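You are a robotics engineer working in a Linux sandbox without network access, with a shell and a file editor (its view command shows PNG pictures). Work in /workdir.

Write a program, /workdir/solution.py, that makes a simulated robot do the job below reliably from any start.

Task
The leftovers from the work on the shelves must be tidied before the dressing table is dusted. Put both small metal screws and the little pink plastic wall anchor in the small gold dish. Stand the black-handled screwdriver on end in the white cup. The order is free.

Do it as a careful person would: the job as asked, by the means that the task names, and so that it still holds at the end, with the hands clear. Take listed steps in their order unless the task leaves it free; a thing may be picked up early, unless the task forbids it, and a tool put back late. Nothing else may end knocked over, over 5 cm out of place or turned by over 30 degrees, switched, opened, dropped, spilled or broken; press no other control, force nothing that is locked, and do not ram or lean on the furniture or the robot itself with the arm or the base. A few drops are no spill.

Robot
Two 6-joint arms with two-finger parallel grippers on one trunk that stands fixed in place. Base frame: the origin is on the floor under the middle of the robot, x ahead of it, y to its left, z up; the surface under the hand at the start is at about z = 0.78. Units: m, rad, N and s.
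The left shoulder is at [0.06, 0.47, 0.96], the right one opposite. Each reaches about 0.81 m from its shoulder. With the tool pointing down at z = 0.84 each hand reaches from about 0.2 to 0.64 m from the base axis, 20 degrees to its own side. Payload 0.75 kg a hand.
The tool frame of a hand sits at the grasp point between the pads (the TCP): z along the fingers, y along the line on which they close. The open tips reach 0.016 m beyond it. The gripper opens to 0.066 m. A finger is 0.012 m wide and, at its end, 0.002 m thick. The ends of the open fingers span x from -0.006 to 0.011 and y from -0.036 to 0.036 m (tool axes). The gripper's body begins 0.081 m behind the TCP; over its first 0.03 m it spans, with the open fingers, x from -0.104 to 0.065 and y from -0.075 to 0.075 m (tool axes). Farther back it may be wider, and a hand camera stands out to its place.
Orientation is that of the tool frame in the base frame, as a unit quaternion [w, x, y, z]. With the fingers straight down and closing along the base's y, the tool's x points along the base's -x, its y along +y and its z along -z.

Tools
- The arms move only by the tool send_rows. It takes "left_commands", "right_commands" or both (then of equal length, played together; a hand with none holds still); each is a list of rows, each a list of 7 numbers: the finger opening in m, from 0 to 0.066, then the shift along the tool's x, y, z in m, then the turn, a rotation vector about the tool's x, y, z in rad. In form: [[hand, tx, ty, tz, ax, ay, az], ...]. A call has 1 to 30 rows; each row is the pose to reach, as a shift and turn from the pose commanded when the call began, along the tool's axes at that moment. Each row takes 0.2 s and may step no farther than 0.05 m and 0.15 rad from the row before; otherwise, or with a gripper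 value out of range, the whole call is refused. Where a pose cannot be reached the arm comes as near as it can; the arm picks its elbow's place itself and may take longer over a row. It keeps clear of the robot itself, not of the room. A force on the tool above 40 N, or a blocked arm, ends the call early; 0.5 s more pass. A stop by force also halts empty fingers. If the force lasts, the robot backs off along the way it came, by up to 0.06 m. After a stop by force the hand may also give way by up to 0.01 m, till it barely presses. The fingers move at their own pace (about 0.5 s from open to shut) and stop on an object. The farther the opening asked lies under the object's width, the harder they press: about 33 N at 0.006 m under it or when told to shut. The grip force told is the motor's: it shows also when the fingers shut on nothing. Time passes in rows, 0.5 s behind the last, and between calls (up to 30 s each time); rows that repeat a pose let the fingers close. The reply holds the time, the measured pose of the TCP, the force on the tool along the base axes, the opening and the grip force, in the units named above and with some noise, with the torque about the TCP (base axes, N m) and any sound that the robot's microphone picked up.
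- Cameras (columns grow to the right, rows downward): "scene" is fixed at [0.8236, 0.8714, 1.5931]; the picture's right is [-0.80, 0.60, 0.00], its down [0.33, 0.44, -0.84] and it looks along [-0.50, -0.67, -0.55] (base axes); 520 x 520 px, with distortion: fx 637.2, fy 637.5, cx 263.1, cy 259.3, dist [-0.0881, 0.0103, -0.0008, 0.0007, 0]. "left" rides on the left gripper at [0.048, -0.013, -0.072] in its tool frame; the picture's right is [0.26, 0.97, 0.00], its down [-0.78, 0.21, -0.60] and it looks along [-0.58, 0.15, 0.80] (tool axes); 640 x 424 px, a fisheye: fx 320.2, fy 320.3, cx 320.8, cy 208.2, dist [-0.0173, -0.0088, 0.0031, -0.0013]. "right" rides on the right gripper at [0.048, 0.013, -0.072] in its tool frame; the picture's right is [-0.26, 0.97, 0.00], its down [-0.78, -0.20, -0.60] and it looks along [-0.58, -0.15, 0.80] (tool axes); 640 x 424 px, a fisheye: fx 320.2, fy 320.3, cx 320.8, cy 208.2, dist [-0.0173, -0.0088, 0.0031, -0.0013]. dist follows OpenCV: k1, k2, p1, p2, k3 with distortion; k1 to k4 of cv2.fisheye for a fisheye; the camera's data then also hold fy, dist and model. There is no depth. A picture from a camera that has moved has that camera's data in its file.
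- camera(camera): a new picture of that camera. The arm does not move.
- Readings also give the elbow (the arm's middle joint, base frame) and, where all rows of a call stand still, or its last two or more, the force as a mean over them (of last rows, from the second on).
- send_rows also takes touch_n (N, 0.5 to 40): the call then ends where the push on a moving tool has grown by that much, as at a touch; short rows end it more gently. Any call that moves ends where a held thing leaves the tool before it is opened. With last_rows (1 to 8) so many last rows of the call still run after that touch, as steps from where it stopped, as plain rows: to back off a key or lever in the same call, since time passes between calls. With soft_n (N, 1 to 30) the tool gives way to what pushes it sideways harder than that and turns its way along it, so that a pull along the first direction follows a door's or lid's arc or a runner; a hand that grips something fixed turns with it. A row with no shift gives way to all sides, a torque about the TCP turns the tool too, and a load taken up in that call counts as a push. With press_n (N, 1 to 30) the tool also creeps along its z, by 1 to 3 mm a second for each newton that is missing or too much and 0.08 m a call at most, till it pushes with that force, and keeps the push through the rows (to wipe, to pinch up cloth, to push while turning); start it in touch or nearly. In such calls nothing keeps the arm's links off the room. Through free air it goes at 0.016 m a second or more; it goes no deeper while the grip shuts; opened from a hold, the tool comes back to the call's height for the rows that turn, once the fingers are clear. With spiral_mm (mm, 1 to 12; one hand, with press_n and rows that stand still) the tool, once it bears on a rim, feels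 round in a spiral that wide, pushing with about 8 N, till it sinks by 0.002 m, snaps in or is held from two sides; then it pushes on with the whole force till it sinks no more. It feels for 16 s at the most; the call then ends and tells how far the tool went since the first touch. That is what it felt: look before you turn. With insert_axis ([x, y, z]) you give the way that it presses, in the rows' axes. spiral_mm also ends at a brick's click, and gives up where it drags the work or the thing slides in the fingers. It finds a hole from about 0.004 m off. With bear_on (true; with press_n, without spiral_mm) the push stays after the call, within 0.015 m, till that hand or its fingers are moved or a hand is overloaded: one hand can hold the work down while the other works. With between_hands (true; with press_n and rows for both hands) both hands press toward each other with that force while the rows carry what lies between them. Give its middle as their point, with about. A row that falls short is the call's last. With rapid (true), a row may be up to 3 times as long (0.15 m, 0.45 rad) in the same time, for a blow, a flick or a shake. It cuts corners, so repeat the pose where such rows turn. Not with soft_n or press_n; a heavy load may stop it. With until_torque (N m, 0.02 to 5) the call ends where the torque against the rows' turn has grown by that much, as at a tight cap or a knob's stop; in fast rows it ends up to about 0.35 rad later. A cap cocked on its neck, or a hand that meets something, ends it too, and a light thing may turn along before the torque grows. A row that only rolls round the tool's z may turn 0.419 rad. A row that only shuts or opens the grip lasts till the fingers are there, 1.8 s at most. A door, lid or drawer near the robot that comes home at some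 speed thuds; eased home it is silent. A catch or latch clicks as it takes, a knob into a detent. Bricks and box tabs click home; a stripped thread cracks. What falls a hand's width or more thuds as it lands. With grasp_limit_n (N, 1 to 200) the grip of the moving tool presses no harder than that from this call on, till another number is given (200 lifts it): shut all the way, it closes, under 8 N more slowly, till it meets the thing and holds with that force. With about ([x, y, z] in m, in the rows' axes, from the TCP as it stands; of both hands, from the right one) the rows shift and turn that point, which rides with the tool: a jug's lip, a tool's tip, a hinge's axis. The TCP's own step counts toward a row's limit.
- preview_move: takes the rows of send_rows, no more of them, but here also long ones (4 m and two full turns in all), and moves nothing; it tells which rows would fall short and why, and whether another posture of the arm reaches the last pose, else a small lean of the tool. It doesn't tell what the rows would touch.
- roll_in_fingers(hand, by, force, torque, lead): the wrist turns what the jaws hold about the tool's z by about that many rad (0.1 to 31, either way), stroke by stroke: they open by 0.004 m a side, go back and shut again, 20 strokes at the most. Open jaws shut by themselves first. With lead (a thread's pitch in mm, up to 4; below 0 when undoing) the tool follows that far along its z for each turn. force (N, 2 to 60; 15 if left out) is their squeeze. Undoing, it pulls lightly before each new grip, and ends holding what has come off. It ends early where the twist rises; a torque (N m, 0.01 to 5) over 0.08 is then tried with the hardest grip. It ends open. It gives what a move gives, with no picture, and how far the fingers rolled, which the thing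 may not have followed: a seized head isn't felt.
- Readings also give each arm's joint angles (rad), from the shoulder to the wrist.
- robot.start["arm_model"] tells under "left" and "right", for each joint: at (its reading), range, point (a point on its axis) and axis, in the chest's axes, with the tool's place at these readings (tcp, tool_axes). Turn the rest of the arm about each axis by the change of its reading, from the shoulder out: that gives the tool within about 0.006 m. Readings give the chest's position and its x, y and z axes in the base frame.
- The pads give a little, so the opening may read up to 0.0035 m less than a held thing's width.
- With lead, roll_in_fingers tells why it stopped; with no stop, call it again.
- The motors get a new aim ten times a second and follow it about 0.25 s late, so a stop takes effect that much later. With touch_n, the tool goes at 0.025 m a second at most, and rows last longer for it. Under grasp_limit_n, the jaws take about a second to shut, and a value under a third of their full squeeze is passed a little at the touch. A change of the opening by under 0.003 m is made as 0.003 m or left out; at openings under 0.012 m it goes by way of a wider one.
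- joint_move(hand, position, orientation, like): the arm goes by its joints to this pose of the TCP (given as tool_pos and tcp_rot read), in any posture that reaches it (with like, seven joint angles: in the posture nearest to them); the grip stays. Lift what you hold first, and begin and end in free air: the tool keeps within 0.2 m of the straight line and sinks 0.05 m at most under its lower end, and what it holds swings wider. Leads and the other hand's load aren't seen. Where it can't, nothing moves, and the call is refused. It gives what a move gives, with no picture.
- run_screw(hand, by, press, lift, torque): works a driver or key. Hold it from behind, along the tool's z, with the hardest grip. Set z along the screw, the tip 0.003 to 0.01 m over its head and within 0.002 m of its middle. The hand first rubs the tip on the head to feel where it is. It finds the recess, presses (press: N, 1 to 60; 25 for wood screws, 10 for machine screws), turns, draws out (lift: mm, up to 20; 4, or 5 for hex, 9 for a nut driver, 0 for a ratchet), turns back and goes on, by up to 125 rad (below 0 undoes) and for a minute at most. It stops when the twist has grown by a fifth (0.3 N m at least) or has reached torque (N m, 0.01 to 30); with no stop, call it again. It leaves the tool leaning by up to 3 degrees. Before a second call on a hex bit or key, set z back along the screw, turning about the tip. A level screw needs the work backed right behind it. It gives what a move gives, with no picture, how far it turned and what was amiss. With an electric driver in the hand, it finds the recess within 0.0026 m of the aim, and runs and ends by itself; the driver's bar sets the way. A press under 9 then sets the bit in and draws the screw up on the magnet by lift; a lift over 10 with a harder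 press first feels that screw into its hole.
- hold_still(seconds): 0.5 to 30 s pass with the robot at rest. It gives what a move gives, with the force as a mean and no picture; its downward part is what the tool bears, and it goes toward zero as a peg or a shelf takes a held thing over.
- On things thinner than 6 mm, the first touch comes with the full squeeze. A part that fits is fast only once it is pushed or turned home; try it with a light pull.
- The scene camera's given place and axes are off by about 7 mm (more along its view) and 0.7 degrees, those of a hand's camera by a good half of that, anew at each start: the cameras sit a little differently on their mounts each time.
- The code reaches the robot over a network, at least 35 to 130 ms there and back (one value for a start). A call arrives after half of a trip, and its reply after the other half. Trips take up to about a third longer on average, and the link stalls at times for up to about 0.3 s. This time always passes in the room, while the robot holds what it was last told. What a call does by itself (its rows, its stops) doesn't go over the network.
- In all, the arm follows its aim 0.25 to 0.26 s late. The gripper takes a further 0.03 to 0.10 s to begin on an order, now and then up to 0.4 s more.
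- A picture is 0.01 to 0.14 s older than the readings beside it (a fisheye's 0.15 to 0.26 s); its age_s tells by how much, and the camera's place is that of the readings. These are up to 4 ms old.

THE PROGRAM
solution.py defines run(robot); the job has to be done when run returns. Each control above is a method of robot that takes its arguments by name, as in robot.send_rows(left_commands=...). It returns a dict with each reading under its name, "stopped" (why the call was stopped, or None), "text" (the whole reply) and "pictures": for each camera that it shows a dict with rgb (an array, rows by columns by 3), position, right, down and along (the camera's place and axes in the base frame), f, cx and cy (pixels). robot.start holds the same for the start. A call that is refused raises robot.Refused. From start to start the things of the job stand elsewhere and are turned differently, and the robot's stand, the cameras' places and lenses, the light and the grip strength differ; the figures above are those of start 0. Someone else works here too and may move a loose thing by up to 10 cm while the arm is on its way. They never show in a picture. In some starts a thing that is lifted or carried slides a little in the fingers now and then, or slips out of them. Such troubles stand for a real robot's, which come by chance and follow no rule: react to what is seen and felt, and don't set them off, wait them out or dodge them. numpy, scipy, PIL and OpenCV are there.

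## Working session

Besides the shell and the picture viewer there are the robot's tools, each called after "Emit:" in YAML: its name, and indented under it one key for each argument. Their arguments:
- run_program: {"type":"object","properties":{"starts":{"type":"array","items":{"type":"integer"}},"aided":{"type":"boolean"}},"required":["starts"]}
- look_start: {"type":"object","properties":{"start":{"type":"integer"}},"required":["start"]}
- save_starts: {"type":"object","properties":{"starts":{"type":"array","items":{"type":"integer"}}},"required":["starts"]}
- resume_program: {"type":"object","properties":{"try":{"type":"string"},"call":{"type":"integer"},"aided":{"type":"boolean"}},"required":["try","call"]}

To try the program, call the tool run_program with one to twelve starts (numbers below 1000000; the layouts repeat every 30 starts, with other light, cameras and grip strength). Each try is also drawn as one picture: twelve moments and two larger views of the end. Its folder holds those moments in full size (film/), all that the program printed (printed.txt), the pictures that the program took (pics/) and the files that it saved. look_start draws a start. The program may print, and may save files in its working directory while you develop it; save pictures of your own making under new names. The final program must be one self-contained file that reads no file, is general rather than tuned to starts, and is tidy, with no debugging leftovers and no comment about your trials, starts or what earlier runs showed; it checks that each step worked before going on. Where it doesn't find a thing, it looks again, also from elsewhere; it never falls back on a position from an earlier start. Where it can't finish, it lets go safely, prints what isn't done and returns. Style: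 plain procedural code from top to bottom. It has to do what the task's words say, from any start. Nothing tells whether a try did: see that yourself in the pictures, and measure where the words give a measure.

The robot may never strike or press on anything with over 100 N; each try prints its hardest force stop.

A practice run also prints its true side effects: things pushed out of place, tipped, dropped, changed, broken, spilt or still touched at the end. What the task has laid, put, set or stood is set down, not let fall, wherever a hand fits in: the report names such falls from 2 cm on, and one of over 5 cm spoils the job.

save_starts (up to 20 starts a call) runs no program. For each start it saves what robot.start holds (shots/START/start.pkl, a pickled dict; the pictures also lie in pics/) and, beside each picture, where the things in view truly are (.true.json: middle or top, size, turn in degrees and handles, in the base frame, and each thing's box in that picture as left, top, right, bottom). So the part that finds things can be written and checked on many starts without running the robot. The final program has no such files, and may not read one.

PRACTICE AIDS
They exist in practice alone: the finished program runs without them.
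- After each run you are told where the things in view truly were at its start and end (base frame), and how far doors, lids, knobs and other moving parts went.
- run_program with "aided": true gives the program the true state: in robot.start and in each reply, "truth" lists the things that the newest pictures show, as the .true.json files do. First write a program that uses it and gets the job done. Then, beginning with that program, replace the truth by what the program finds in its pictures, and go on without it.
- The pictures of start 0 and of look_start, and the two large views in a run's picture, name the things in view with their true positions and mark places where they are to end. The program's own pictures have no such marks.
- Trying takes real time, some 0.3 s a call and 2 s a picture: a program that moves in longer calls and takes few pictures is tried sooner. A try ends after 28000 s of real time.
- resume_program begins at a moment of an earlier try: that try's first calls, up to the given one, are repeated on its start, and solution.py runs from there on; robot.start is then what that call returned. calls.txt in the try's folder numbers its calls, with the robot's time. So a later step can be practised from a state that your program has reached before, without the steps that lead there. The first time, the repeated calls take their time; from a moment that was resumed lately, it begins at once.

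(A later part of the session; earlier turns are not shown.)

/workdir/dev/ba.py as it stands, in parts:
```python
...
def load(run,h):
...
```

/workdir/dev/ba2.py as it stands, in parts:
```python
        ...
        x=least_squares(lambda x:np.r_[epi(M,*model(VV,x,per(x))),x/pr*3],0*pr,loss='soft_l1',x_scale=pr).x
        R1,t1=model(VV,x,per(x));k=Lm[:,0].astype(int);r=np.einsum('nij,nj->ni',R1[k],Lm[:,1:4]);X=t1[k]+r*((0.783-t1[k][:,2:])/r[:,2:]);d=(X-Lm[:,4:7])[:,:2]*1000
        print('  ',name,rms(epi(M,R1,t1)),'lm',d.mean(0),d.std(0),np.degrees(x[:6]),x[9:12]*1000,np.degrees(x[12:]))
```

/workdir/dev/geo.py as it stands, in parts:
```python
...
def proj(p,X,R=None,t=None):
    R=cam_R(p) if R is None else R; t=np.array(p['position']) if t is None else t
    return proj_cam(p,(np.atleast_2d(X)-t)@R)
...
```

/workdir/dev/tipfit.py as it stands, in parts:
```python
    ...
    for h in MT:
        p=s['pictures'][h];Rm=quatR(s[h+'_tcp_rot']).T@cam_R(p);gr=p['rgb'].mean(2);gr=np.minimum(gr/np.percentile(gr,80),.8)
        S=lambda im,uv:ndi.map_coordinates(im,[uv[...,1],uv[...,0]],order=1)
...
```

```bash
cd /workdir; mkdir -p src; cat > src/10_head.py <<'E'
"""Put two screws and a wall anchor in the gold dish and stand the screwdriver in the cup.

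The hands look over the table, and the program calibrates wrists and cameras from those
pictures. Each thing is then picked with a grasp that keeps clear of its neighbours, and set
down by touch. All lengths are in metres and all angles in radians.
"""
import itertools

import cv2
import numpy as np
from scipy import ndimage
from scipy.optimize import least_squares
from scipy.spatial.transform import Rotation

HANDS = ("left", "right")
TABLE = 0.78
UP = np.array([0.0, 0.0, 1.0])

# The robot.
JOINTS = [0, 1, 3, 4, 5, 6]
PLAY = np.array([0.002, 0.017, 0.0065, 0.002, 0.0025, 0.002])  # how far each joint trails
OPEN = 0.066
TIP = np.array([0.0025, 0.0, 0.016])  # middle of the fingers' ends, in the tool frame
STAND_FRONT, STAND_TOP = 0.18, 0.915

# The things.
PART_LENGTH = {"screw": 0.037, "anchor": 0.026}
PART_COUNT = {"screw": 2, "anchor": 1}
PART_AXIS = 0.003
DISH_RADIUS, DISH_HEIGHT, DISH_FLOOR_RADIUS, DISH_FLOOR = 0.040, 0.024, 0.023, 0.003
CUP_RADIUS, CUP_BORE, CUP_HEIGHT, CUP_FLOOR = 0.042, 0.0375, 0.105, 0.006
DRIVER_LENGTH, HANDLE_LENGTH, HANDLE_RADIUS = 0.178, 0.092, 0.0115

# The part of the table that is searched and mapped: x from, x to, y from, y to.
AREA = (0.14, 0.72, -0.56, 0.52)
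PIXEL = 0.001
CELL = 0.004


# ---------------------------------------------------------------- geometry

def turn(vector):
    """Rotation matrix (or matrices) of a rotation vector."""
    return Rotation.from_rotvec(vector).as_matrix()


def turn_vector(matrix):
    return Rotation.from_matrix(matrix).as_rotvec()


def unit(vector):
    return vector / np.linalg.norm(vector, axis=-1, keepdims=True)


def heading(yaw):
    return np.array([np.cos(yaw), np.sin(yaw), 0.0])


def at_height(place, height):
    return np.array([place[0], place[1], TABLE + height])


def tool_axes(yaw, pitch=0.0, roll=0.0):
    """Fingers down with the tool's -x along yaw; pitch swings the fingers toward that side."""
    return (turn(UP * yaw) @ np.diag([-1.0, 1.0, -1.0])
            @ turn([0.0, -pitch, 0.0]) @ turn([roll, 0.0, 0.0]))


# ---------------------------------------------------------------- the arms

def new_arm(start, hand):
    model = start["arm_model"][hand]
    chest = np.array(start["chest position"])
    axes = np.array(start["chest axes"]).T
    return {
        "at": np.array(model["at"])[JOINTS],
        "range": np.array(model["range"])[JOINTS],
        "points": np.array(model["point"])[JOINTS] @ axes.T + chest,
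        "axes": unit(np.array(model["axis"])[JOINTS] @ axes.T),
        "tcp": axes @ model["tcp"] + chest,
        "tool": Rotation.from_matrix(axes @ np.array(model["tool_axes"]).T).as_matrix(),
        "offsets": np.zeros(6),
        "shift": np.zeros(3),
        "trail": np.zeros(6),
        "opening": OPEN,
        "load": np.zeros((0, 3)),
    }


def chain(arm, angles):
    """Tool places, tool axes, joint axes and joint places for rows of joint angles."""
    angles = np.atleast_2d(angles)
    rotation = np.tile(np.eye(3), (len(angles), 1, 1))
    shift = np.zeros((len(angles), 3))
    axes, points = [], []
    for joint, (axis, point) in enumerate(zip(arm["axes"], arm["points"])):
        axes.append(rotation @ axis)
        points.append(rotation @ point + shift)
        rotation = rotation @ turn(np.outer(angles[:, joint] - arm["at"][joint], axis))
        shift = points[-1] - rotation @ point
    return (rotation @ arm["tcp"] + shift, rotation @ arm["tool"],
            np.stack(axes, axis=1), np.stack(points, axis=1))


def tool_poses(arm, readings):
    """Where the tool really is at these joint readings, by the calibration."""
    places, axes, _, _ = chain(arm, readings + arm["offsets"])
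    return places + arm["shift"], axes


def solve(arm, places, axes, near=None):
    """Joint readings for tool poses, and whether each is reached with room to spare."""
    places = np.atleast_2d(places) - arm["shift"]
    axes = np.reshape(axes, (-1, 3, 3))
    if near is None:
        angles = np.tile([arm["at"][0], 0.2, 1.4, 0.0, 1.2, 0.0], (len(places), 1))
        was, goal = arm["tcp"] - arm["points"][0], places - 0.2 * axes[:, :, 2] - arm["points"][0]
        swing = np.arctan2(goal[:, 1], goal[:, 0]) - np.arctan2(was[1], was[0])
        angles[:, 0] += swing * arm["axes"][0, 2]
        _, tool, joint_axes, _ = chain(arm, angles)
        twist = turn_vector(axes @ tool.transpose(0, 2, 1))
        angles[:, 5] += np.sum(twist * joint_axes[:, 5], axis=1)
    else:
        angles = np.broadcast_to(near + arm["offsets"], (len(places), 6)).copy()
    for _ in range(25):
        tcp, tool, joint_axes, points = chain(arm, angles)
        error = np.hstack([places - tcp, 0.2 * turn_vector(axes @ tool.transpose(0, 2, 1))])
        if np.abs(error).max() < 1e-5:
            break
        jacobian = np.concatenate([np.cross(joint_axes, tcp[:, None] - points),
                                   0.2 * joint_axes], axis=2)
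        step = np.linalg.solve(jacobian @ jacobian.transpose(0, 2, 1) + 1e-4 * np.eye(6),
                               jacobian @ error[:, :, None])[:, :, 0]
        angles += step / np.maximum(1.0, np.abs(step).max(axis=1, keepdims=True) / 0.4)
        angles[:, 2] = np.maximum(angles[:, 2], 0.3)
    if near is None:
        angles[:, 5] = (angles[:, 5] + np.pi) % (2 * np.pi) - np.pi
    angles -= arm["offsets"]
    inside = (angles > arm["range"][:, 0] + 0.1) & (angles < arm["range"][:, 1] - 0.1)
    bent = (angles[:, 2] > 0.5) & (angles[:, 4] > 0.25)
    return angles, (np.abs(error).max(axis=1) < 5e-4) & inside.all(axis=1) & bent


def finger_sections(opening, side):
    """Corners of a finger's cross-sections, from its end to its root, in the tool frame."""
    sections = []
    for back in np.arange(0.0, 0.1, 0.008):
        half = min(0.005 + 0.36 * back, 0.027)
        inner = opening / 2 + 0.1 * min(back, 0.06)
        outer = opening / 2 + min(0.002 + 0.45 * back, 0.027)
        sections.append([TIP + [x, side * y, -back] for x in (-half, half) for y in (inner, outer)])
    return np.array(sections)


def box_points(low, high, step):
    spans = [np.linspace(a, b, int(np.ceil((b - a) / step)) + 1) for a, b in zip(low, high)]
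    return np.array(list(itertools.product(*spans)))


def hand_points(opening):
    """Points that outline the fingers, their rail, the camera and the bracket opposite."""
    fingers = np.vstack([finger_sections(opening, side) for side in (-1, 1)])
    outer_faces = [(1 - part) * fingers[:, 1] + part * fingers[:, 3] for part in (0.25, 0.5, 0.75)]
    return np.vstack([fingers.reshape(-1, 3), *outer_faces,
                      box_points([-0.03, -0.077, -0.105], [0.03, 0.077, -0.081], 0.024),
                      box_points([0.04, -0.025, -0.1], [0.067, 0.025, -0.07], 0.03),
                      box_points([-0.106, -0.025, -0.14], [-0.05, 0.025, -0.083], 0.03)])

E
cat > src/20_motion.py <<'E'

# ---------------------------------------------------------------- moving

def joints(world, hand):
    return np.array(world["readings"][hand + "_joint angles"])[JOINTS]


def pose(world, hand):
    places, axes = tool_poses(world["arms"][hand], joints(world, hand))
    return places[0], axes[0]


def send(world, hand, rows, **options):
    reply = world["robot"].send_rows(**{hand + "_commands": np.array(rows).tolist()}, **options)
    world["readings"] = reply
    return reply["stopped"] is None


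def set_opening(world, hand, opening, **options):
    world["arms"][hand]["opening"] = opening
    send(world, hand, [[opening, 0, 0, 0, 0, 0, 0]] * 3, **options)
    return world["readings"][hand + "_width"]


def shift_command(world, hand, start, change, pace):
    """Change the commanded joint angles along a straight line, at pace metres a row."""
    arm = world["arms"][hand]
    places, axes, _, _ = chain(arm, start + np.outer(np.linspace(0, 1, 11), change))
    length = np.linalg.norm(np.diff(places, axis=0), axis=1).max()
    angle = np.linalg.norm(turn_vector(axes[:-1].transpose(0, 2, 1) @ axes[1:]), axis=1).max()
    count = int(np.ceil(10 * max(length / pace, angle / 0.12, 0.01)))
    places, axes, _, _ = chain(arm, start + np.outer(np.linspace(0, 1, count + 1), change))
    for first in range(0, count, 22):
        last = min(first + 22, count)
        shifts = (places[first + 1:last + 1] - places[first]) @ axes[first]
        turns = turn_vector(axes[first].T @ axes[first + 1:last + 1])
        if not send(world, hand, np.c_[np.full(last - first, arm["opening"]), shifts, turns]):
            return False
    return True


def drive(world, hand, goal, pace=0.035):
    """One move to the goal readings. Each joint is led by the play that friction gives it."""
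    arm = world["arms"][hand]
    before = joints(world, hand)
    way = np.where(np.abs(goal - before) > 0.0012, goal - before, 0.0)
    trail = np.where(way == 0, arm["trail"], np.sign(way) * PLAY)
    change = way + trail - arm["trail"]
    finished = shift_command(world, hand, before + arm["trail"], change, pace)
    moved = joints(world, hand) - before
    arm["trail"] = np.where(np.abs(moved) > 0.0025, np.sign(moved) * PLAY,
                            np.clip(arm["trail"] + change - moved, -PLAY, PLAY))
    return finished


def settle(world, hand, goal, tolerance, pace=0.035):
    """Move to the goal readings and correct until the tool is within the tolerance."""
    place, axes = (value[0] for value in tool_poses(world["arms"][hand], goal))
    for attempt in range(7):
        now_place, now_axes = pose(world, hand)
        miss = max(np.linalg.norm(now_place - place),
                   0.08 * np.linalg.norm(turn_vector(now_axes.T @ axes)))
        if miss < tolerance or attempt == 6:
            return miss < tolerance + 0.004
        if not drive(world, hand, goal, pace):
            return False


def go_straight(world, hand, place, axes, tolerance=0.0015, pace=0.012):
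    """A short move to a nearby tool pose."""
    goal, reached = solve(world["arms"][hand], place, axes, joints(world, hand))
    found = tool_poses(world["arms"][hand], goal)[0][0]
    if not reached[0] and np.linalg.norm(found - place) > 0.002:
        return False
    return settle(world, hand, goal[0], tolerance, pace)


def lower_to_touch(world, hand, place, axes, lowest):
    """Creep down over the place until the tool stops sinking, or to the height lowest.

    Returns whether it touched. The push that built up in the touch is taken back.
    """
    arm = world["arms"][hand]
    step = 0.0017
    heights, forces = [pose(world, hand)[0][2]], [world["readings"][hand + "_force"][2]]
    while heights[-1] > lowest + 0.0005 and len(heights) < 50:
        goal = solve(arm, [place[0], place[1], heights[-1] - step], axes, joints(world, hand))[0][0]
        finished = drive(world, hand, goal)
        heights.append(pose(world, hand)[0][2])
        forces.append(world["readings"][hand + "_force"][2])
        stalled = len(heights) > 3 and heights[-3] - heights[-1] < 0.0007
        if not finished or stalled and (forces[-1] > forces[-3] + 3.5
                                        or heights[-4] - heights[-1] < 0.0009):
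            now = joints(world, hand)
            here, here_axes = pose(world, hand)
            eased = solve(arm, here + 2 * step * UP, here_axes, now)[0][0]
            shift_command(world, hand, now + arm["trail"], eased - now, 0.01)
            return True
    return False

E
cat > src/30_camera.py <<'E'

# ---------------------------------------------------------------- the hand cameras

def lens_angle(picture, angle):
    k, square = picture["dist"], angle * angle
    return 1 + square * (k[0] + square * (k[1] + square * (k[2] + square * k[3])))


def to_pixels(picture, points):
    """Fisheye pixels of points given in the camera's own frame."""
    radius = np.hypot(points[..., 0], points[..., 1]) + 1e-9
    angle = np.minimum(np.arctan2(radius, points[..., 2]), 1.5)
    scale = angle * lens_angle(picture, angle) / radius
    return np.stack([picture["cx"] + picture["f"] * scale * points[..., 0],
                     picture["cy"] + picture["fy"] * scale * points[..., 1]], axis=-1)


def to_rays(picture, pixels):
    """Unit rays, in the camera's own frame, through fisheye pixels."""
    flat = (pixels - [picture["cx"], picture["cy"]]) / [picture["f"], picture["fy"]]
    radius = np.linalg.norm(flat, axis=-1, keepdims=True) + 1e-9
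    angle = radius
    for _ in range(8):
        angle = radius / lens_angle(picture, angle)
    return np.concatenate([np.sin(angle) * flat / radius, np.cos(angle)], axis=-1)


def project(view, points):
    return to_pixels(view["picture"], (points - view["place"]) @ view["axes"])


def project_from_tool(arm, picture, points):
    return to_pixels(picture, (points - arm["camera_place"]) @ arm["camera_axes"])


def sample(image, pixels):
    pixels = pixels.astype(np.float32)
    return cv2.remap(image, pixels[..., 0], pixels[..., 1], cv2.INTER_LINEAR)


def take_picture(world, hand):
    """A picture taken at rest, with the readings that go with it."""
    world["readings"] = world["robot"].hold_still(seconds=0.5)
    picture = world["robot"].camera(camera=hand)["pictures"][hand]
    axes = np.array([picture["right"], picture["down"], picture["along"]]).T
    return {"hand": hand, "picture": picture, "joints": joints(world, hand),
            "opening": world["readings"][hand + "_width"],
            "read_place": np.array(picture["position"]),
            "read_axes": Rotation.from_matrix(axes).as_matrix()}


def camera_poses(arm, views):
    """Calibrated camera places and axes of one hand's views.

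    The third result is what must be added to a place seen in a view to steer there by the
    joint readings, which differ a little from the camera's reading.
    """
    readings = np.array([view["joints"] for view in views])
    read_tcp, read_tool, _, _ = chain(arm, readings)
    tcp, tool = tool_poses(arm, readings)
    correction = tool @ read_tool.transpose(0, 2, 1)
    seen_tool = np.array([view["read_axes"] for view in views]) @ arm["read_camera_axes"].T
    seen_tcp = np.array([view["read_place"] for view in views]) - seen_tool @ arm["read_camera_place"]
    slack = np.einsum("nij,nj->ni", correction, read_tcp - seen_tcp)
    seen_tool = correction @ seen_tool
    return tcp - slack + seen_tool @ arm["camera_place"], seen_tool @ arm["camera_axes"], slack


def finger_mask(arm, picture, opening):
    mask = np.zeros(picture["rgb"].shape[:2], np.uint8)
    for side in (-1, 1):
        corners = project_from_tool(arm, picture, finger_sections(opening, side))
        for pair in zip(corners[:-1], corners[1:]):
            cv2.fillConvexPoly(mask, cv2.convexHull(np.vstack(pair).round().astype(np.int32)), 1)
    return cv2.dilate(mask, np.ones((5, 5), np.uint8)) > 0


def develop(world, view):
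    """Add the calibrated pose, the usable pixels and colours in which the table is white."""
    arm, picture = world["arms"][view["hand"]], view["picture"]
    view["place"], view["axes"], view["slack"] = (value[0] for value in camera_poses(arm, [view]))
    rgb = cv2.GaussianBlur(picture["rgb"].astype(np.float32), (0, 0), 0.6)
    rows, columns = np.indices(rgb.shape[:2])
    usable = ~finger_mask(arm, picture, view["opening"])
    usable &= np.hypot(columns - picture["cx"], rows - picture["cy"]) < 1.03 * picture["f"]
    light = rgb.mean(axis=2)
    white = np.median(rgb[usable & (light > 0.85 * np.percentile(light[usable], 85))], axis=0)
    view["colours"], view["usable"] = rgb / white, usable.astype(np.float32)
    return view


def look(world, hand):
    return develop(world, take_picture(world, hand))


# ---------------------------------------------------------------- calibration

def fit_camera_place(arm, views):
    """Find the camera's place on the hand from the outline of the open fingertips."""
    picture = views[0]["picture"]
    light = np.percentile([view["picture"]["rgb"].mean(axis=2) for view in views], 75, axis=0)
    light = np.minimum(light / np.percentile(light, 80), 0.8).astype(np.float32)
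    light = cv2.GaussianBlur(light, (0, 0), 1.5)
    edges = (([-0.002, 0.0, 0.016], [0.007, 0.0, 0.016], [0, 0, 1]),
             ([-0.002, 0.0, 0.016], [-0.0135, 0.0034, -0.014], [-1, 0, 0]),
             ([0.007, 0.0041, 0.016], [0.0132, 0.0168, -0.014], [1, 1, 0]))
    points, normals = [], []
    for side, (first, last, outward) in itertools.product((-1, 1), edges):
        line = (np.linspace(first, last, 8)[1:-1] + [0, OPEN / 2, 0]) * [1, side, 1]
        pixels = project_from_tool(arm, picture, line)
        outside = project_from_tool(arm, picture, line + 0.001 * np.array(outward) * [1, side, 1])
        normal = unit(pixels[-1] - pixels[0])[::-1] * [1, -1]
        points.append(line)
        normals.append(np.outer(np.sign((outside - pixels) @ normal), normal))
    points, normals = np.vstack(points), np.vstack(normals)
    for reach, step, width in ((0.015, 0.001, 2.5), (0.0012, 0.0002, 1.5)):
        places = arm["camera_place"] + box_points([-reach] * 3, [reach] * 3, step + 1e-9)
        pixels = to_pixels(picture, (points - places[:, None]) @ arm["camera_axes"])
        contrast = sample(light, pixels + width * normals) - sample(light, pixels - width * normals)
        arm["camera_place"] = places[contrast.mean(axis=1).argmax()]


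def match_features(world, views):
    """Rows of: first view, second view, ray in the first, ray in the second."""
    sift = cv2.SIFT_create(1200, contrastThreshold=0.02)
    features = []
    for view in views:
        mask = cv2.erode(develop(world, view)["usable"].astype(np.uint8), np.ones((11, 11)))
        grey = cv2.cvtColor(view["picture"]["rgb"], cv2.COLOR_RGB2GRAY)
        spots, marks = sift.detectAndCompute(grey, mask)
        if len(spots) > 2:
            rays = to_rays(view["picture"], np.array([spot.pt for spot in spots]) - 0.25)
            features.append((len(features), rays, np.sqrt(marks / marks.sum(axis=1, keepdims=True))))
        else:
            features.append((len(features), None, None))
    matches = [np.zeros((0, 8))]
    for (a, rays_a, marks_a), (b, rays_b, marks_b) in itertools.combinations(features, 2):
        if rays_a is None or rays_b is None:
            continue
        distance = np.sqrt(np.maximum(2 - 2 * marks_a @ marks_b.T, 0))
        partner, ranked = distance.argmin(axis=1), np.partition(distance, 1, axis=1)
        good = ranked[:, 0] < 0.8 * ranked[:, 1]
        good &= distance.argmin(axis=0)[partner] == np.arange(len(partner))
        matches.append(np.c_[np.tile([a, b], (good.sum(), 1)), rays_a[good], rays_b[partner[good]]])
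    return np.vstack(matches)


def calibrate(world, views):
    """Fit the joints' offsets, the cameras' mounts and the arms' places to the views.

    Matched features must lie on rays that meet. Returns the median miss in pixels.
    """
    views = sorted(views, key=lambda view: HANDS.index(view["hand"]))
    own = {hand: [view for view in views if view["hand"] == hand] for hand in HANDS}
    tips = {}
    for hand, arm in world["arms"].items():
        tcp, tool, _, _ = chain(arm, [view["joints"] for view in own[hand]])
        places = np.array([view["read_place"] for view in own[hand]]) - tcp
        axes = tool.transpose(0, 2, 1) @ np.array([view["read_axes"] for view in own[hand]])
        arm["read_camera_place"] = arm["camera_place"] = np.einsum("nji,nj->i", tool, places) / len(tcp)
        arm["read_camera_axes"] = arm["camera_axes"] = Rotation.from_matrix(axes).mean().as_matrix()
        fit_camera_place(arm, own[hand])
        tips[hand] = (TIP - arm["camera_place"]) @ arm["camera_axes"]
    matches = match_features(world, views)
    spread = np.tile([0.001] * 3 + [0.05] * 3 + [0.005] * 3 + [0.005] * 3, 2)

    def misses(values):
        poses = []
        for hand, part in zip(HANDS, (values * spread).reshape(2, 12)):
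            arm = world["arms"][hand]
            arm["offsets"], arm["shift"] = part[:6], part[9:]
            arm["camera_axes"] = arm["read_camera_axes"] @ turn(part[6:9])
            arm["camera_place"] = TIP - arm["camera_axes"] @ tips[hand]
            poses.append(camera_poses(arm, own[hand]))
        places, axes, _ = (np.concatenate(pair) for pair in zip(*poses))
        a, b = matches[:, 0].astype(int), matches[:, 1].astype(int)
        ray_a = np.einsum("nij,nj->ni", axes[a], matches[:, 2:5])
        ray_b = np.einsum("nij,nj->ni", axes[b], matches[:, 5:8])
        across_a, across_b = (np.cross(places[b] - places[a], ray) for ray in (ray_a, ray_b))
        size = np.sqrt(np.sum(across_a ** 2 + across_b ** 2, axis=1)) + 1e-9
        return views[0]["picture"]["f"] * np.sum(across_a * ray_b, axis=1) / size

    def residuals(values, scale):
        miss = misses(values)
        return np.r_[scale * np.sign(miss) * np.sqrt(np.log1p((miss / scale) ** 2)), values]

    values = np.zeros(24)
    matches = matches[np.abs(misses(values)) < 70]
    for scale in (12.0, 4.0, 1.2):
        values = least_squares(residuals, values, args=(scale,), max_nfev=25).x
    miss = np.abs(misses(values))
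    for view in views:
        develop(world, view)
    return np.median(miss) if len(miss) > 100 else np.inf

E
cat > src/40_find.py <<'E'

# ---------------------------------------------------------------- finding things

def grid(area, step, height):
    x, y = np.meshgrid(np.arange(area[0], area[1], step), np.arange(area[2], area[3], step),
                       indexing="ij")
    return np.stack([x, y, np.full_like(x, TABLE + height)], axis=-1)


def around(place, reach):
    return place[0] - reach, place[0] + reach, place[1] - reach, place[1] + reach


def top_view(view, height, area=AREA, steepest=0.45):
    """The picture laid onto a level plane: the points, their colours and which are seen."""
    points = grid(area, PIXEL, height)
    pixels = project(view, points)
    seen = sample(view["usable"], pixels) > 0.99
    seen &= unit(view["place"] - points)[..., 2] > steepest
    return points, sample(view["colours"], pixels), seen


def tints(colours):
    """Lightness, redness and yellowness; the table has 1, 0 and 0."""
    light = colours.mean(axis=-1)
    scale = np.maximum(light, 0.3)
    return (light, (colours[..., 0] - colours[..., 1]) / scale,
            (colours[..., 0] - colours[..., 2]) / scale)


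def is_table(colours):
    light, red, yellow = tints(colours)
    return (light > 0.4) & (np.abs(red) < 0.06) & (np.abs(yellow) < 0.12)


def disc(size):
    return cv2.getStructuringElement(cv2.MORPH_ELLIPSE, (size, size))


def blobs(mask, least, most, margin):
    """Each connected patch with a fitting pixel count, as a window and the patch within it."""
    count, labels, stats, _ = cv2.connectedComponentsWithStats(mask.astype(np.uint8))
    for label in range(1, count):
        left, top, width, height, size = stats[label]
        if least <= size <= most:
            window = (slice(max(top - margin, 0), top + height + margin),
                      slice(max(left - margin, 0), left + width + margin))
            yield window, labels[window] == label


def border(patch, inner, outer):
    distance = ndimage.distance_transform_edt(~patch)
    return (distance > inner) & (distance <= outer)


def stick(points):
    """Middle, yaw, length and mean width of a long patch of points."""
    mean = points.mean(axis=0)
    axis = np.linalg.svd(points - mean, full_matrices=False)[2][0]
    along = (points - mean) @ axis
    across = (points - mean) @ np.cross(UP, axis)
    return (mean + axis * (along.min() + along.max()) / 2, np.arctan2(axis[1], axis[0]),
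            np.ptp(along) + PIXEL, np.sqrt(12) * across.std())


def sighting(kind, place, yaw, view, quality):
    weight = quality / np.linalg.norm(view["place"] - place) ** 2
    return {"kind": kind, "place": place, "yaw": yaw, "view": view, "weight": weight}


def see_parts(view, area=AREA):
    """Screws (thin and dark) and anchors (short and pink) that lie free on the table."""
    points, colours, seen = top_view(view, PART_AXIS, area)
    light, red, yellow = tints(colours)
    dark = 1 - light / np.maximum(cv2.morphologyEx(light, cv2.MORPH_CLOSE, disc(13)), 0.05)
    pink = cv2.GaussianBlur(red, (0, 0), 0.8)
    table = is_table(colours)
    found = []
    for kind, signal, floor, widths in (("screw", dark, 0.2, (0.002, 0.008)),
                                        ("anchor", pink, 0.04, (0.003, 0.012))):
        for window, patch in blobs((signal > floor) & seen, 45, 520, 8):
            level = np.percentile(signal[window][patch], 85)
            core = patch & (signal[window] > 0.45 * level)
            place, yaw, length, width = stick(points[window][core])
            if not (0.75 < length / PART_LENGTH[kind] < 1.25 and widths[0] < width < widths[1]):
                continue
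            redness, yellowness = red[window][core].mean(), yellow[window][core].mean()
            if kind == "screw":
                right_colour = level > 0.3 and redness < 0.07 and abs(yellowness) < 0.16
            else:
                right_colour = (level > 0.06 and yellowness < 2 * redness
                                and light[window][core].mean() > 0.5)
            whole = seen[window][border(core, 0, 2)].all()
            free = table[window][border(core, 3, 7) & seen[window]]
            if right_colour and whole and free.size and free.mean() > 0.85:
                found.append(sighting(kind, place, yaw, view, 1.0))
    return found


def see_driver(view, area=AREA):
    """A black bar of the handle's size with a waist and a shaft at one end.

    Its place is the middle of the handle, and its yaw points to the shaft.
    """
    points, colours, seen = top_view(view, HANDLE_RADIUS, area)
    light, red, _ = tints(colours)
    black = cv2.morphologyEx(((light < 0.36) & seen).astype(np.uint8), cv2.MORPH_OPEN, disc(9))
    found = []
    for window, patch in blobs(black, 1300, 3600, 10):
        place, yaw, length, width = stick(points[window][patch])
        if not (0.85 < length / HANDLE_LENGTH < 1.2 and 0.017 < width < 0.036
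                and abs(red[window][patch].mean()) < 0.06 and seen[window][border(patch, 0, 3)].all()):
            continue
        along = (points[window][patch] - place) @ heading(yaw)
        ahead, behind = (np.sum(np.abs(along - side * 0.034) < 0.006) for side in (1, -1))
        if min(ahead, behind) > 0.9 * max(ahead, behind):
            continue
        yaw += np.pi * (ahead > behind)
        strip = place + (np.arange(0.056, 0.1, 0.002)[:, None, None] * heading(yaw)
                         + np.arange(-0.008, 0.0085, 0.001)[:, None] * heading(yaw + np.pi / 2))
        pixels = project(view, strip)
        shown = sample(view["usable"], pixels).min(axis=1) > 0.99
        profile = sample(view["colours"], pixels).mean(axis=2)[shown]
        if shown.sum() < 5 or np.median(np.ptp(profile, axis=1)) > 0.1:
            found.append(sighting("driver", place, yaw, view, 1.0))
    return found


def ring_kernel(inner, outer):
    steps = np.arange(-60, 61) * PIXEL
    radius = np.hypot(*np.meshgrid(steps, steps))
    ring = ((radius >= inner) & (radius < outer)).astype(np.float32)
    return ring / ring.sum()


def fit_circle(view, place, radius, signal, least):
    """Fit a level circle to where the signal rises outward; also the share of it that is found."""
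    spokes = np.array([heading(yaw) for yaw in np.arange(72) * np.pi / 36])
    share = 0.0
    for reach in (0.008, 0.004, 0.003):
        radii = radius + np.arange(-reach - 0.0015, reach + 0.0016, 0.0005)
        pixels = project(view, place + spokes[:, None] * radii[:, None])
        profile = signal(sample(view["colours"], pixels))
        rise = profile[:, 6:] - profile[:, :-6]
        good = (sample(view["usable"], pixels).min(axis=1) > 0.99) & (rise.max(axis=1) > least)
        if good.sum() < 15:
            return place, 0.0
        edge = (place + spokes * radii[3 + rise.argmax(axis=1), None])[good, :2]
        fit = least_squares(lambda c: np.linalg.norm(edge - c, axis=1) - radius, place[:2],
                            loss="cauchy", f_scale=0.001, x_scale=0.001)
        place, share = np.r_[fit.x, place[2]], np.sum(np.abs(fit.fun) < 0.002) / len(spokes)
    return place, share


def peaks(score, least, count):
    score = score.copy()
    for _ in range(count):
        row, column = np.unravel_index(score.argmax(), score.shape)
        if score[row, column] < least:
            return
        yield row, column
        score[max(row - 40, 0):row + 40, max(column - 40, 0):column + 40] = -1


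def goldness(colours):
    return np.clip(tints(colours)[2] / 0.35, 0, 1)


def see_dish(view, area=AREA):
    """A golden ring of the dish's size with nothing golden round it."""
    points, colours, seen = top_view(view, DISH_HEIGHT, area)
    _, red, yellow = tints(colours)
    gold = ((yellow > 0.2) & (red < 0.65 * yellow) & seen).astype(np.float32)
    shares = []
    for ring in (ring_kernel(0.026, DISH_RADIUS), ring_kernel(DISH_RADIUS, 0.05)):
        shown = cv2.filter2D(seen.astype(np.float32), -1, ring)
        shares.append(cv2.filter2D(gold, -1, ring) / np.maximum(shown, 0.4))
    found = []
    for spot in peaks(shares[0] - shares[1], 0.6, 2):
        place, share = fit_circle(view, points[spot], DISH_RADIUS, lambda c: -goldness(c), 0.25)
        if share > 0.36:
            found.append(sighting("dish", place, 0.0, view, share ** 2))
    return found


def see_cup(view, area=AREA):
    """A grey round opening inside a lighter rim, at the height of the cup."""
    if view["place"][2] < TABLE + CUP_HEIGHT + 0.05:
        return []
    points, colours, seen = top_view(view, CUP_HEIGHT, area, steepest=0.35)
    light, red, yellow = tints(colours)
    pale = seen & (light > 0.22) & (np.abs(red) < 0.14) & (np.abs(yellow) < 0.3)
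    smooth = np.log(np.maximum(cv2.GaussianBlur(light, (0, 0), 1.2), 0.05))
    slope = np.stack(np.gradient(smooth))
    slope *= cv2.erode(pale.astype(np.uint8), disc(5)) / (np.linalg.norm(slope, axis=0) + 0.015)
    ring = ring_kernel(CUP_BORE - 0.002, CUP_BORE + 0.002)
    outward = np.indices(ring.shape) - 60.0
    outward /= np.linalg.norm(outward, axis=0) + 1e-9
    score = sum(cv2.filter2D(part, -1, ring * way) for part, way in zip(slope, outward))
    found = []
    for spot in peaks(score, 0.25, 2):
        place, share = fit_circle(view, points[spot], CUP_BORE,
                                  lambda c: np.log(np.maximum(c.mean(axis=-1), 0.22)), 0.06)
        if share > 0.5:
            found.append(sighting("cup", place, 0.0, view, share ** 2))
    return found


def gather(sightings):
    """Merge sightings of the same thing from different views, the best supported first."""
    groups = []
    for one in sorted(sightings, key=lambda one: -one["weight"]):
        for group in groups:
            if (group[0]["kind"] == one["kind"] and abs(np.cos(group[0]["yaw"] - one["yaw"])) > 0.94
                    and np.linalg.norm(group[0]["place"] - one["place"]) < 0.012):
                group.append(one)
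                break
        else:
            groups.append([one])
    things = []
    for group in groups:
        weights = np.array([one["weight"] for one in group])
        ways = np.array([heading(one["yaw"]) for one in group])
        agree = np.sign(ways @ ways[0])
        way = (weights * agree) @ ways * np.sign(weights @ agree)
        things.append({"kind": group[0]["kind"], "yaw": np.arctan2(way[1], way[0]),
                       "place": np.average([one["place"] for one in group], axis=0, weights=weights),
                       "sightings": group})
    return sorted(things, key=lambda thing: -len(thing["sightings"]))


def level(world, views):
    """Shift both arms' frames so that the small parts are seen on the table from every view."""
    parts = gather([one for view in views for one in see_parts(view)])
    slants, misses = [np.array([0.3])], [np.zeros(1)]
    for part in parts[:3]:
        places = np.array([one["place"] for one in part["sightings"]])
        rays = np.array([one["view"]["place"] for one in part["sightings"]]) - places
        slant = rays[:, :2] / rays[:, 2:]
        slants.append((slant - slant.mean(axis=0)).ravel())
        misses.append((places - places.mean(axis=0))[:, :2].ravel())
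    slants, misses = np.concatenate(slants), np.concatenate(misses)
    for arm in world["arms"].values():
        arm["shift"] = arm["shift"] + UP * (slants @ misses) / (slants @ slants)
    for view in views:
        develop(world, view)

E
cat > dev/off1.py <<'E'
import sys,pickle,time,glob,numpy as np
exec(''.join(open(f).read() for f in sorted(glob.glob('src/[1-4]*.py'))))
np.set_printoptions(precision=1,suppress=True,linewidth=170)
def views_of(run,keep=None):
    L=pickle.load(open(f'runs/{run}/log.pkl','rb'));st=L[0][1];V=[];truth={}
    for tag,r in L:
        if 'left_tool_pos' in r: last=r
        for o in r.get('truth',[]): truth[(o['name'],tuple(o['centre']))]=o
        for h in HANDS:
            if h in r['pictures'] and tag!='start' and (keep is None or int(tag[len(h):]) in keep):
                p=r['pictures'][h]
                V.append(dict(hand=h,picture=p,joints=np.array(last[h+'_joint angles'])[JOINTS],opening=0.066,read_place=np.array(p['position']),read_axes=Rotation.from_matrix(np.array([p['right'],p['down'],p['along']]).T).as_matrix()))
    return {'arms':{h:new_arm(st,h) for h in HANDS}},V,list(truth.values())
if __name__=='__main__':
  for run in('004_start4','004_start5','004_start8'):
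    w,V,T=views_of(run,(0,1,2,3,5,7,10));t=time.time()
    m=calibrate(w,V);t1=time.time();level(w,V);t2=time.time()
    print(run,round(m,2),[(np.degrees(a['offsets']),a['shift']*1000,(a['camera_place']-a['read_camera_place'])*1000) for a in w['arms'].values()])
    th=gather([o for v in V for f in(see_parts,see_driver,see_dish,see_cup) for o in f(v)])
    print('time',round(t1-t,1),round(t2-t1,1),round(time.time()-t2,1))
    for o in th:
        n={'screw':'wood screw','anchor':'wall anchor','driver':'screwdriver','dish':'gilt dish','cup':'brush cup'}[o['kind']]
        c=min([x for x in T if x['name']==n],key=lambda x:np.linalg.norm(np.array(x['centre'][:2])-o['place'][:2]))
        P=o['place']+(heading(o['yaw'])*0.043 if n=='screwdriver' else 0)
        print('  ',o['kind'],len(o['sightings']),(P[:2]-c['centre'][:2])*1000,'sd',np.std([s['place'][:2] for s in o['sightings']],0)*1000,round(np.degrees(o['yaw'])),c['yaw'])
  v=V[0];im=v['picture']['rgb'][...,::-1].copy();im=(255*(im/255.)**.6).astype(np.uint8);im[cv2.Canny((v['usable']*255).astype(np.uint8),50,100)>0]=(0,0,255)
  v=V[-2];i2=v['picture']['rgb'][...,::-1].copy();i2=(255*(i2/255.)**.6).astype(np.uint8);i2[cv2.Canny((v['usable']*255).astype(np.uint8),50,100)>0]=(0,0,255)
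  cv2.imwrite('view/m.png',np.hstack([im,i2]))
E
python3 dev/off1.py
```

```text
004_start4 1.01 [(array([ 0.1,  0.1,  0. ,  0. , -0.1, -5.1]), array([ 2. , -1.3,  3. ]), array([ 4.4,  0.6, -0.2])), (array([ 0.1, -0.1, -0.1, -1.4, -0.3,  0.5]), array([-2. ,  1.3, -0.4]), array([-0.9, -0.3, -3.7]))]
time 4.3 1.6 7.5
   anchor 8 [ 2.5 -1.7] sd [0.3 0.5] 43 44.0
   screw 8 [ 2.3 -0.7] sd [0.5 0.7] 56 -121.0
   dish 7 [ 2.5 -2. ] sd [0.6 1. ] 0 -7.0
   driver 5 [ 0.5 -0.8] sd [0.7 0.9] -80 -80.0
   screw 3 [ 2.6 -1.4] sd [0.2 0.3] 74 76.0
   screw 3 [292.1 169.5] sd [0.1 0.4] -90 -121.0
   cup 2 [ 1.4 -2. ] sd [0.1 0.1] 0 154.0
   driver 1 [238.2  76.8] sd [0. 0.] 140 -80.0
004_start5 1.25 [(array([ 0.2,  0.1,  0.1, -2. , -0.4, -4.5]), array([-0.2, -3.8, -0. ]), array([-1. , -1.2,  2.3])), (array([ 0.2,  0. , -0. , -1. , -0.1, -1.7]), array([ 0.2,  3.8, -0.7]), array([ 3.4, -2.2, -0.6]))]
time 3.0 1.8 7.3
   dish 8 [ 0.4 -0.8] sd [0.6 1.4] 0 -41.0
   screw 6 [3.5 2.6] sd [0.4 0.4] 36 -143.0
   cup 5 [1.3 1.3] sd [1.1 0.9] 0 83.0
   screw 5 [2.  0.6] sd [0.5 0.3] -12 169.0
   anchor 3 [1.4 1.3] sd [0.2 0.2] -112 -111.0
   driver 1 [ 3.4 -0.2] sd [0. 0.] 116 116.0
   driver 1 [ 380.3 -156. ] sd [0. 0.] 142 116.0
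004_start8 0.95 [(array([-0.1, -0.1, -0.1,  2.9,  1. ,  3.7]), array([3.5, 1.4, 0.4]), array([-3.9,  4.8,  8.7])), (array([-0.1,  0. ,  0. , -1.5,  1.8, -0.2]), array([-3.5, -1.4,  2. ]), array([ 2.4, -2.2,  1.3]))]
time 3.0 1.6 7.4
   dish 9 [-5.2 -6.4] sd [0.6 0.9] 0 -12.0
   screw 8 [-6.  -5.7] sd [0.3 0.4] 80 81.0
   screw 8 [-6.3 -6.1] sd [0.3 0.3] 67 68.0
   anchor 5 [-6.  -4.5] sd [0.7 0.5] -36 -35.0
   cup 3 [-8.  -7.4] sd [0.2 0.2] 0 -4.0
   driver 3 [-3.6 -3.8] sd [0.6 1.1] -169 -168.0
   screw 1 [-102.1 -103.2] sd [0. 0.] 15 81.0
   driver 1 [212.8  36.6] sd [0. 0.] 167 -168.0
   driver 1 [217.4  24.6] sd [0. 0.] 137 -168.0
   cup 1 [-53.4  16.7] sd [0. 0.] 0 -4.0
```

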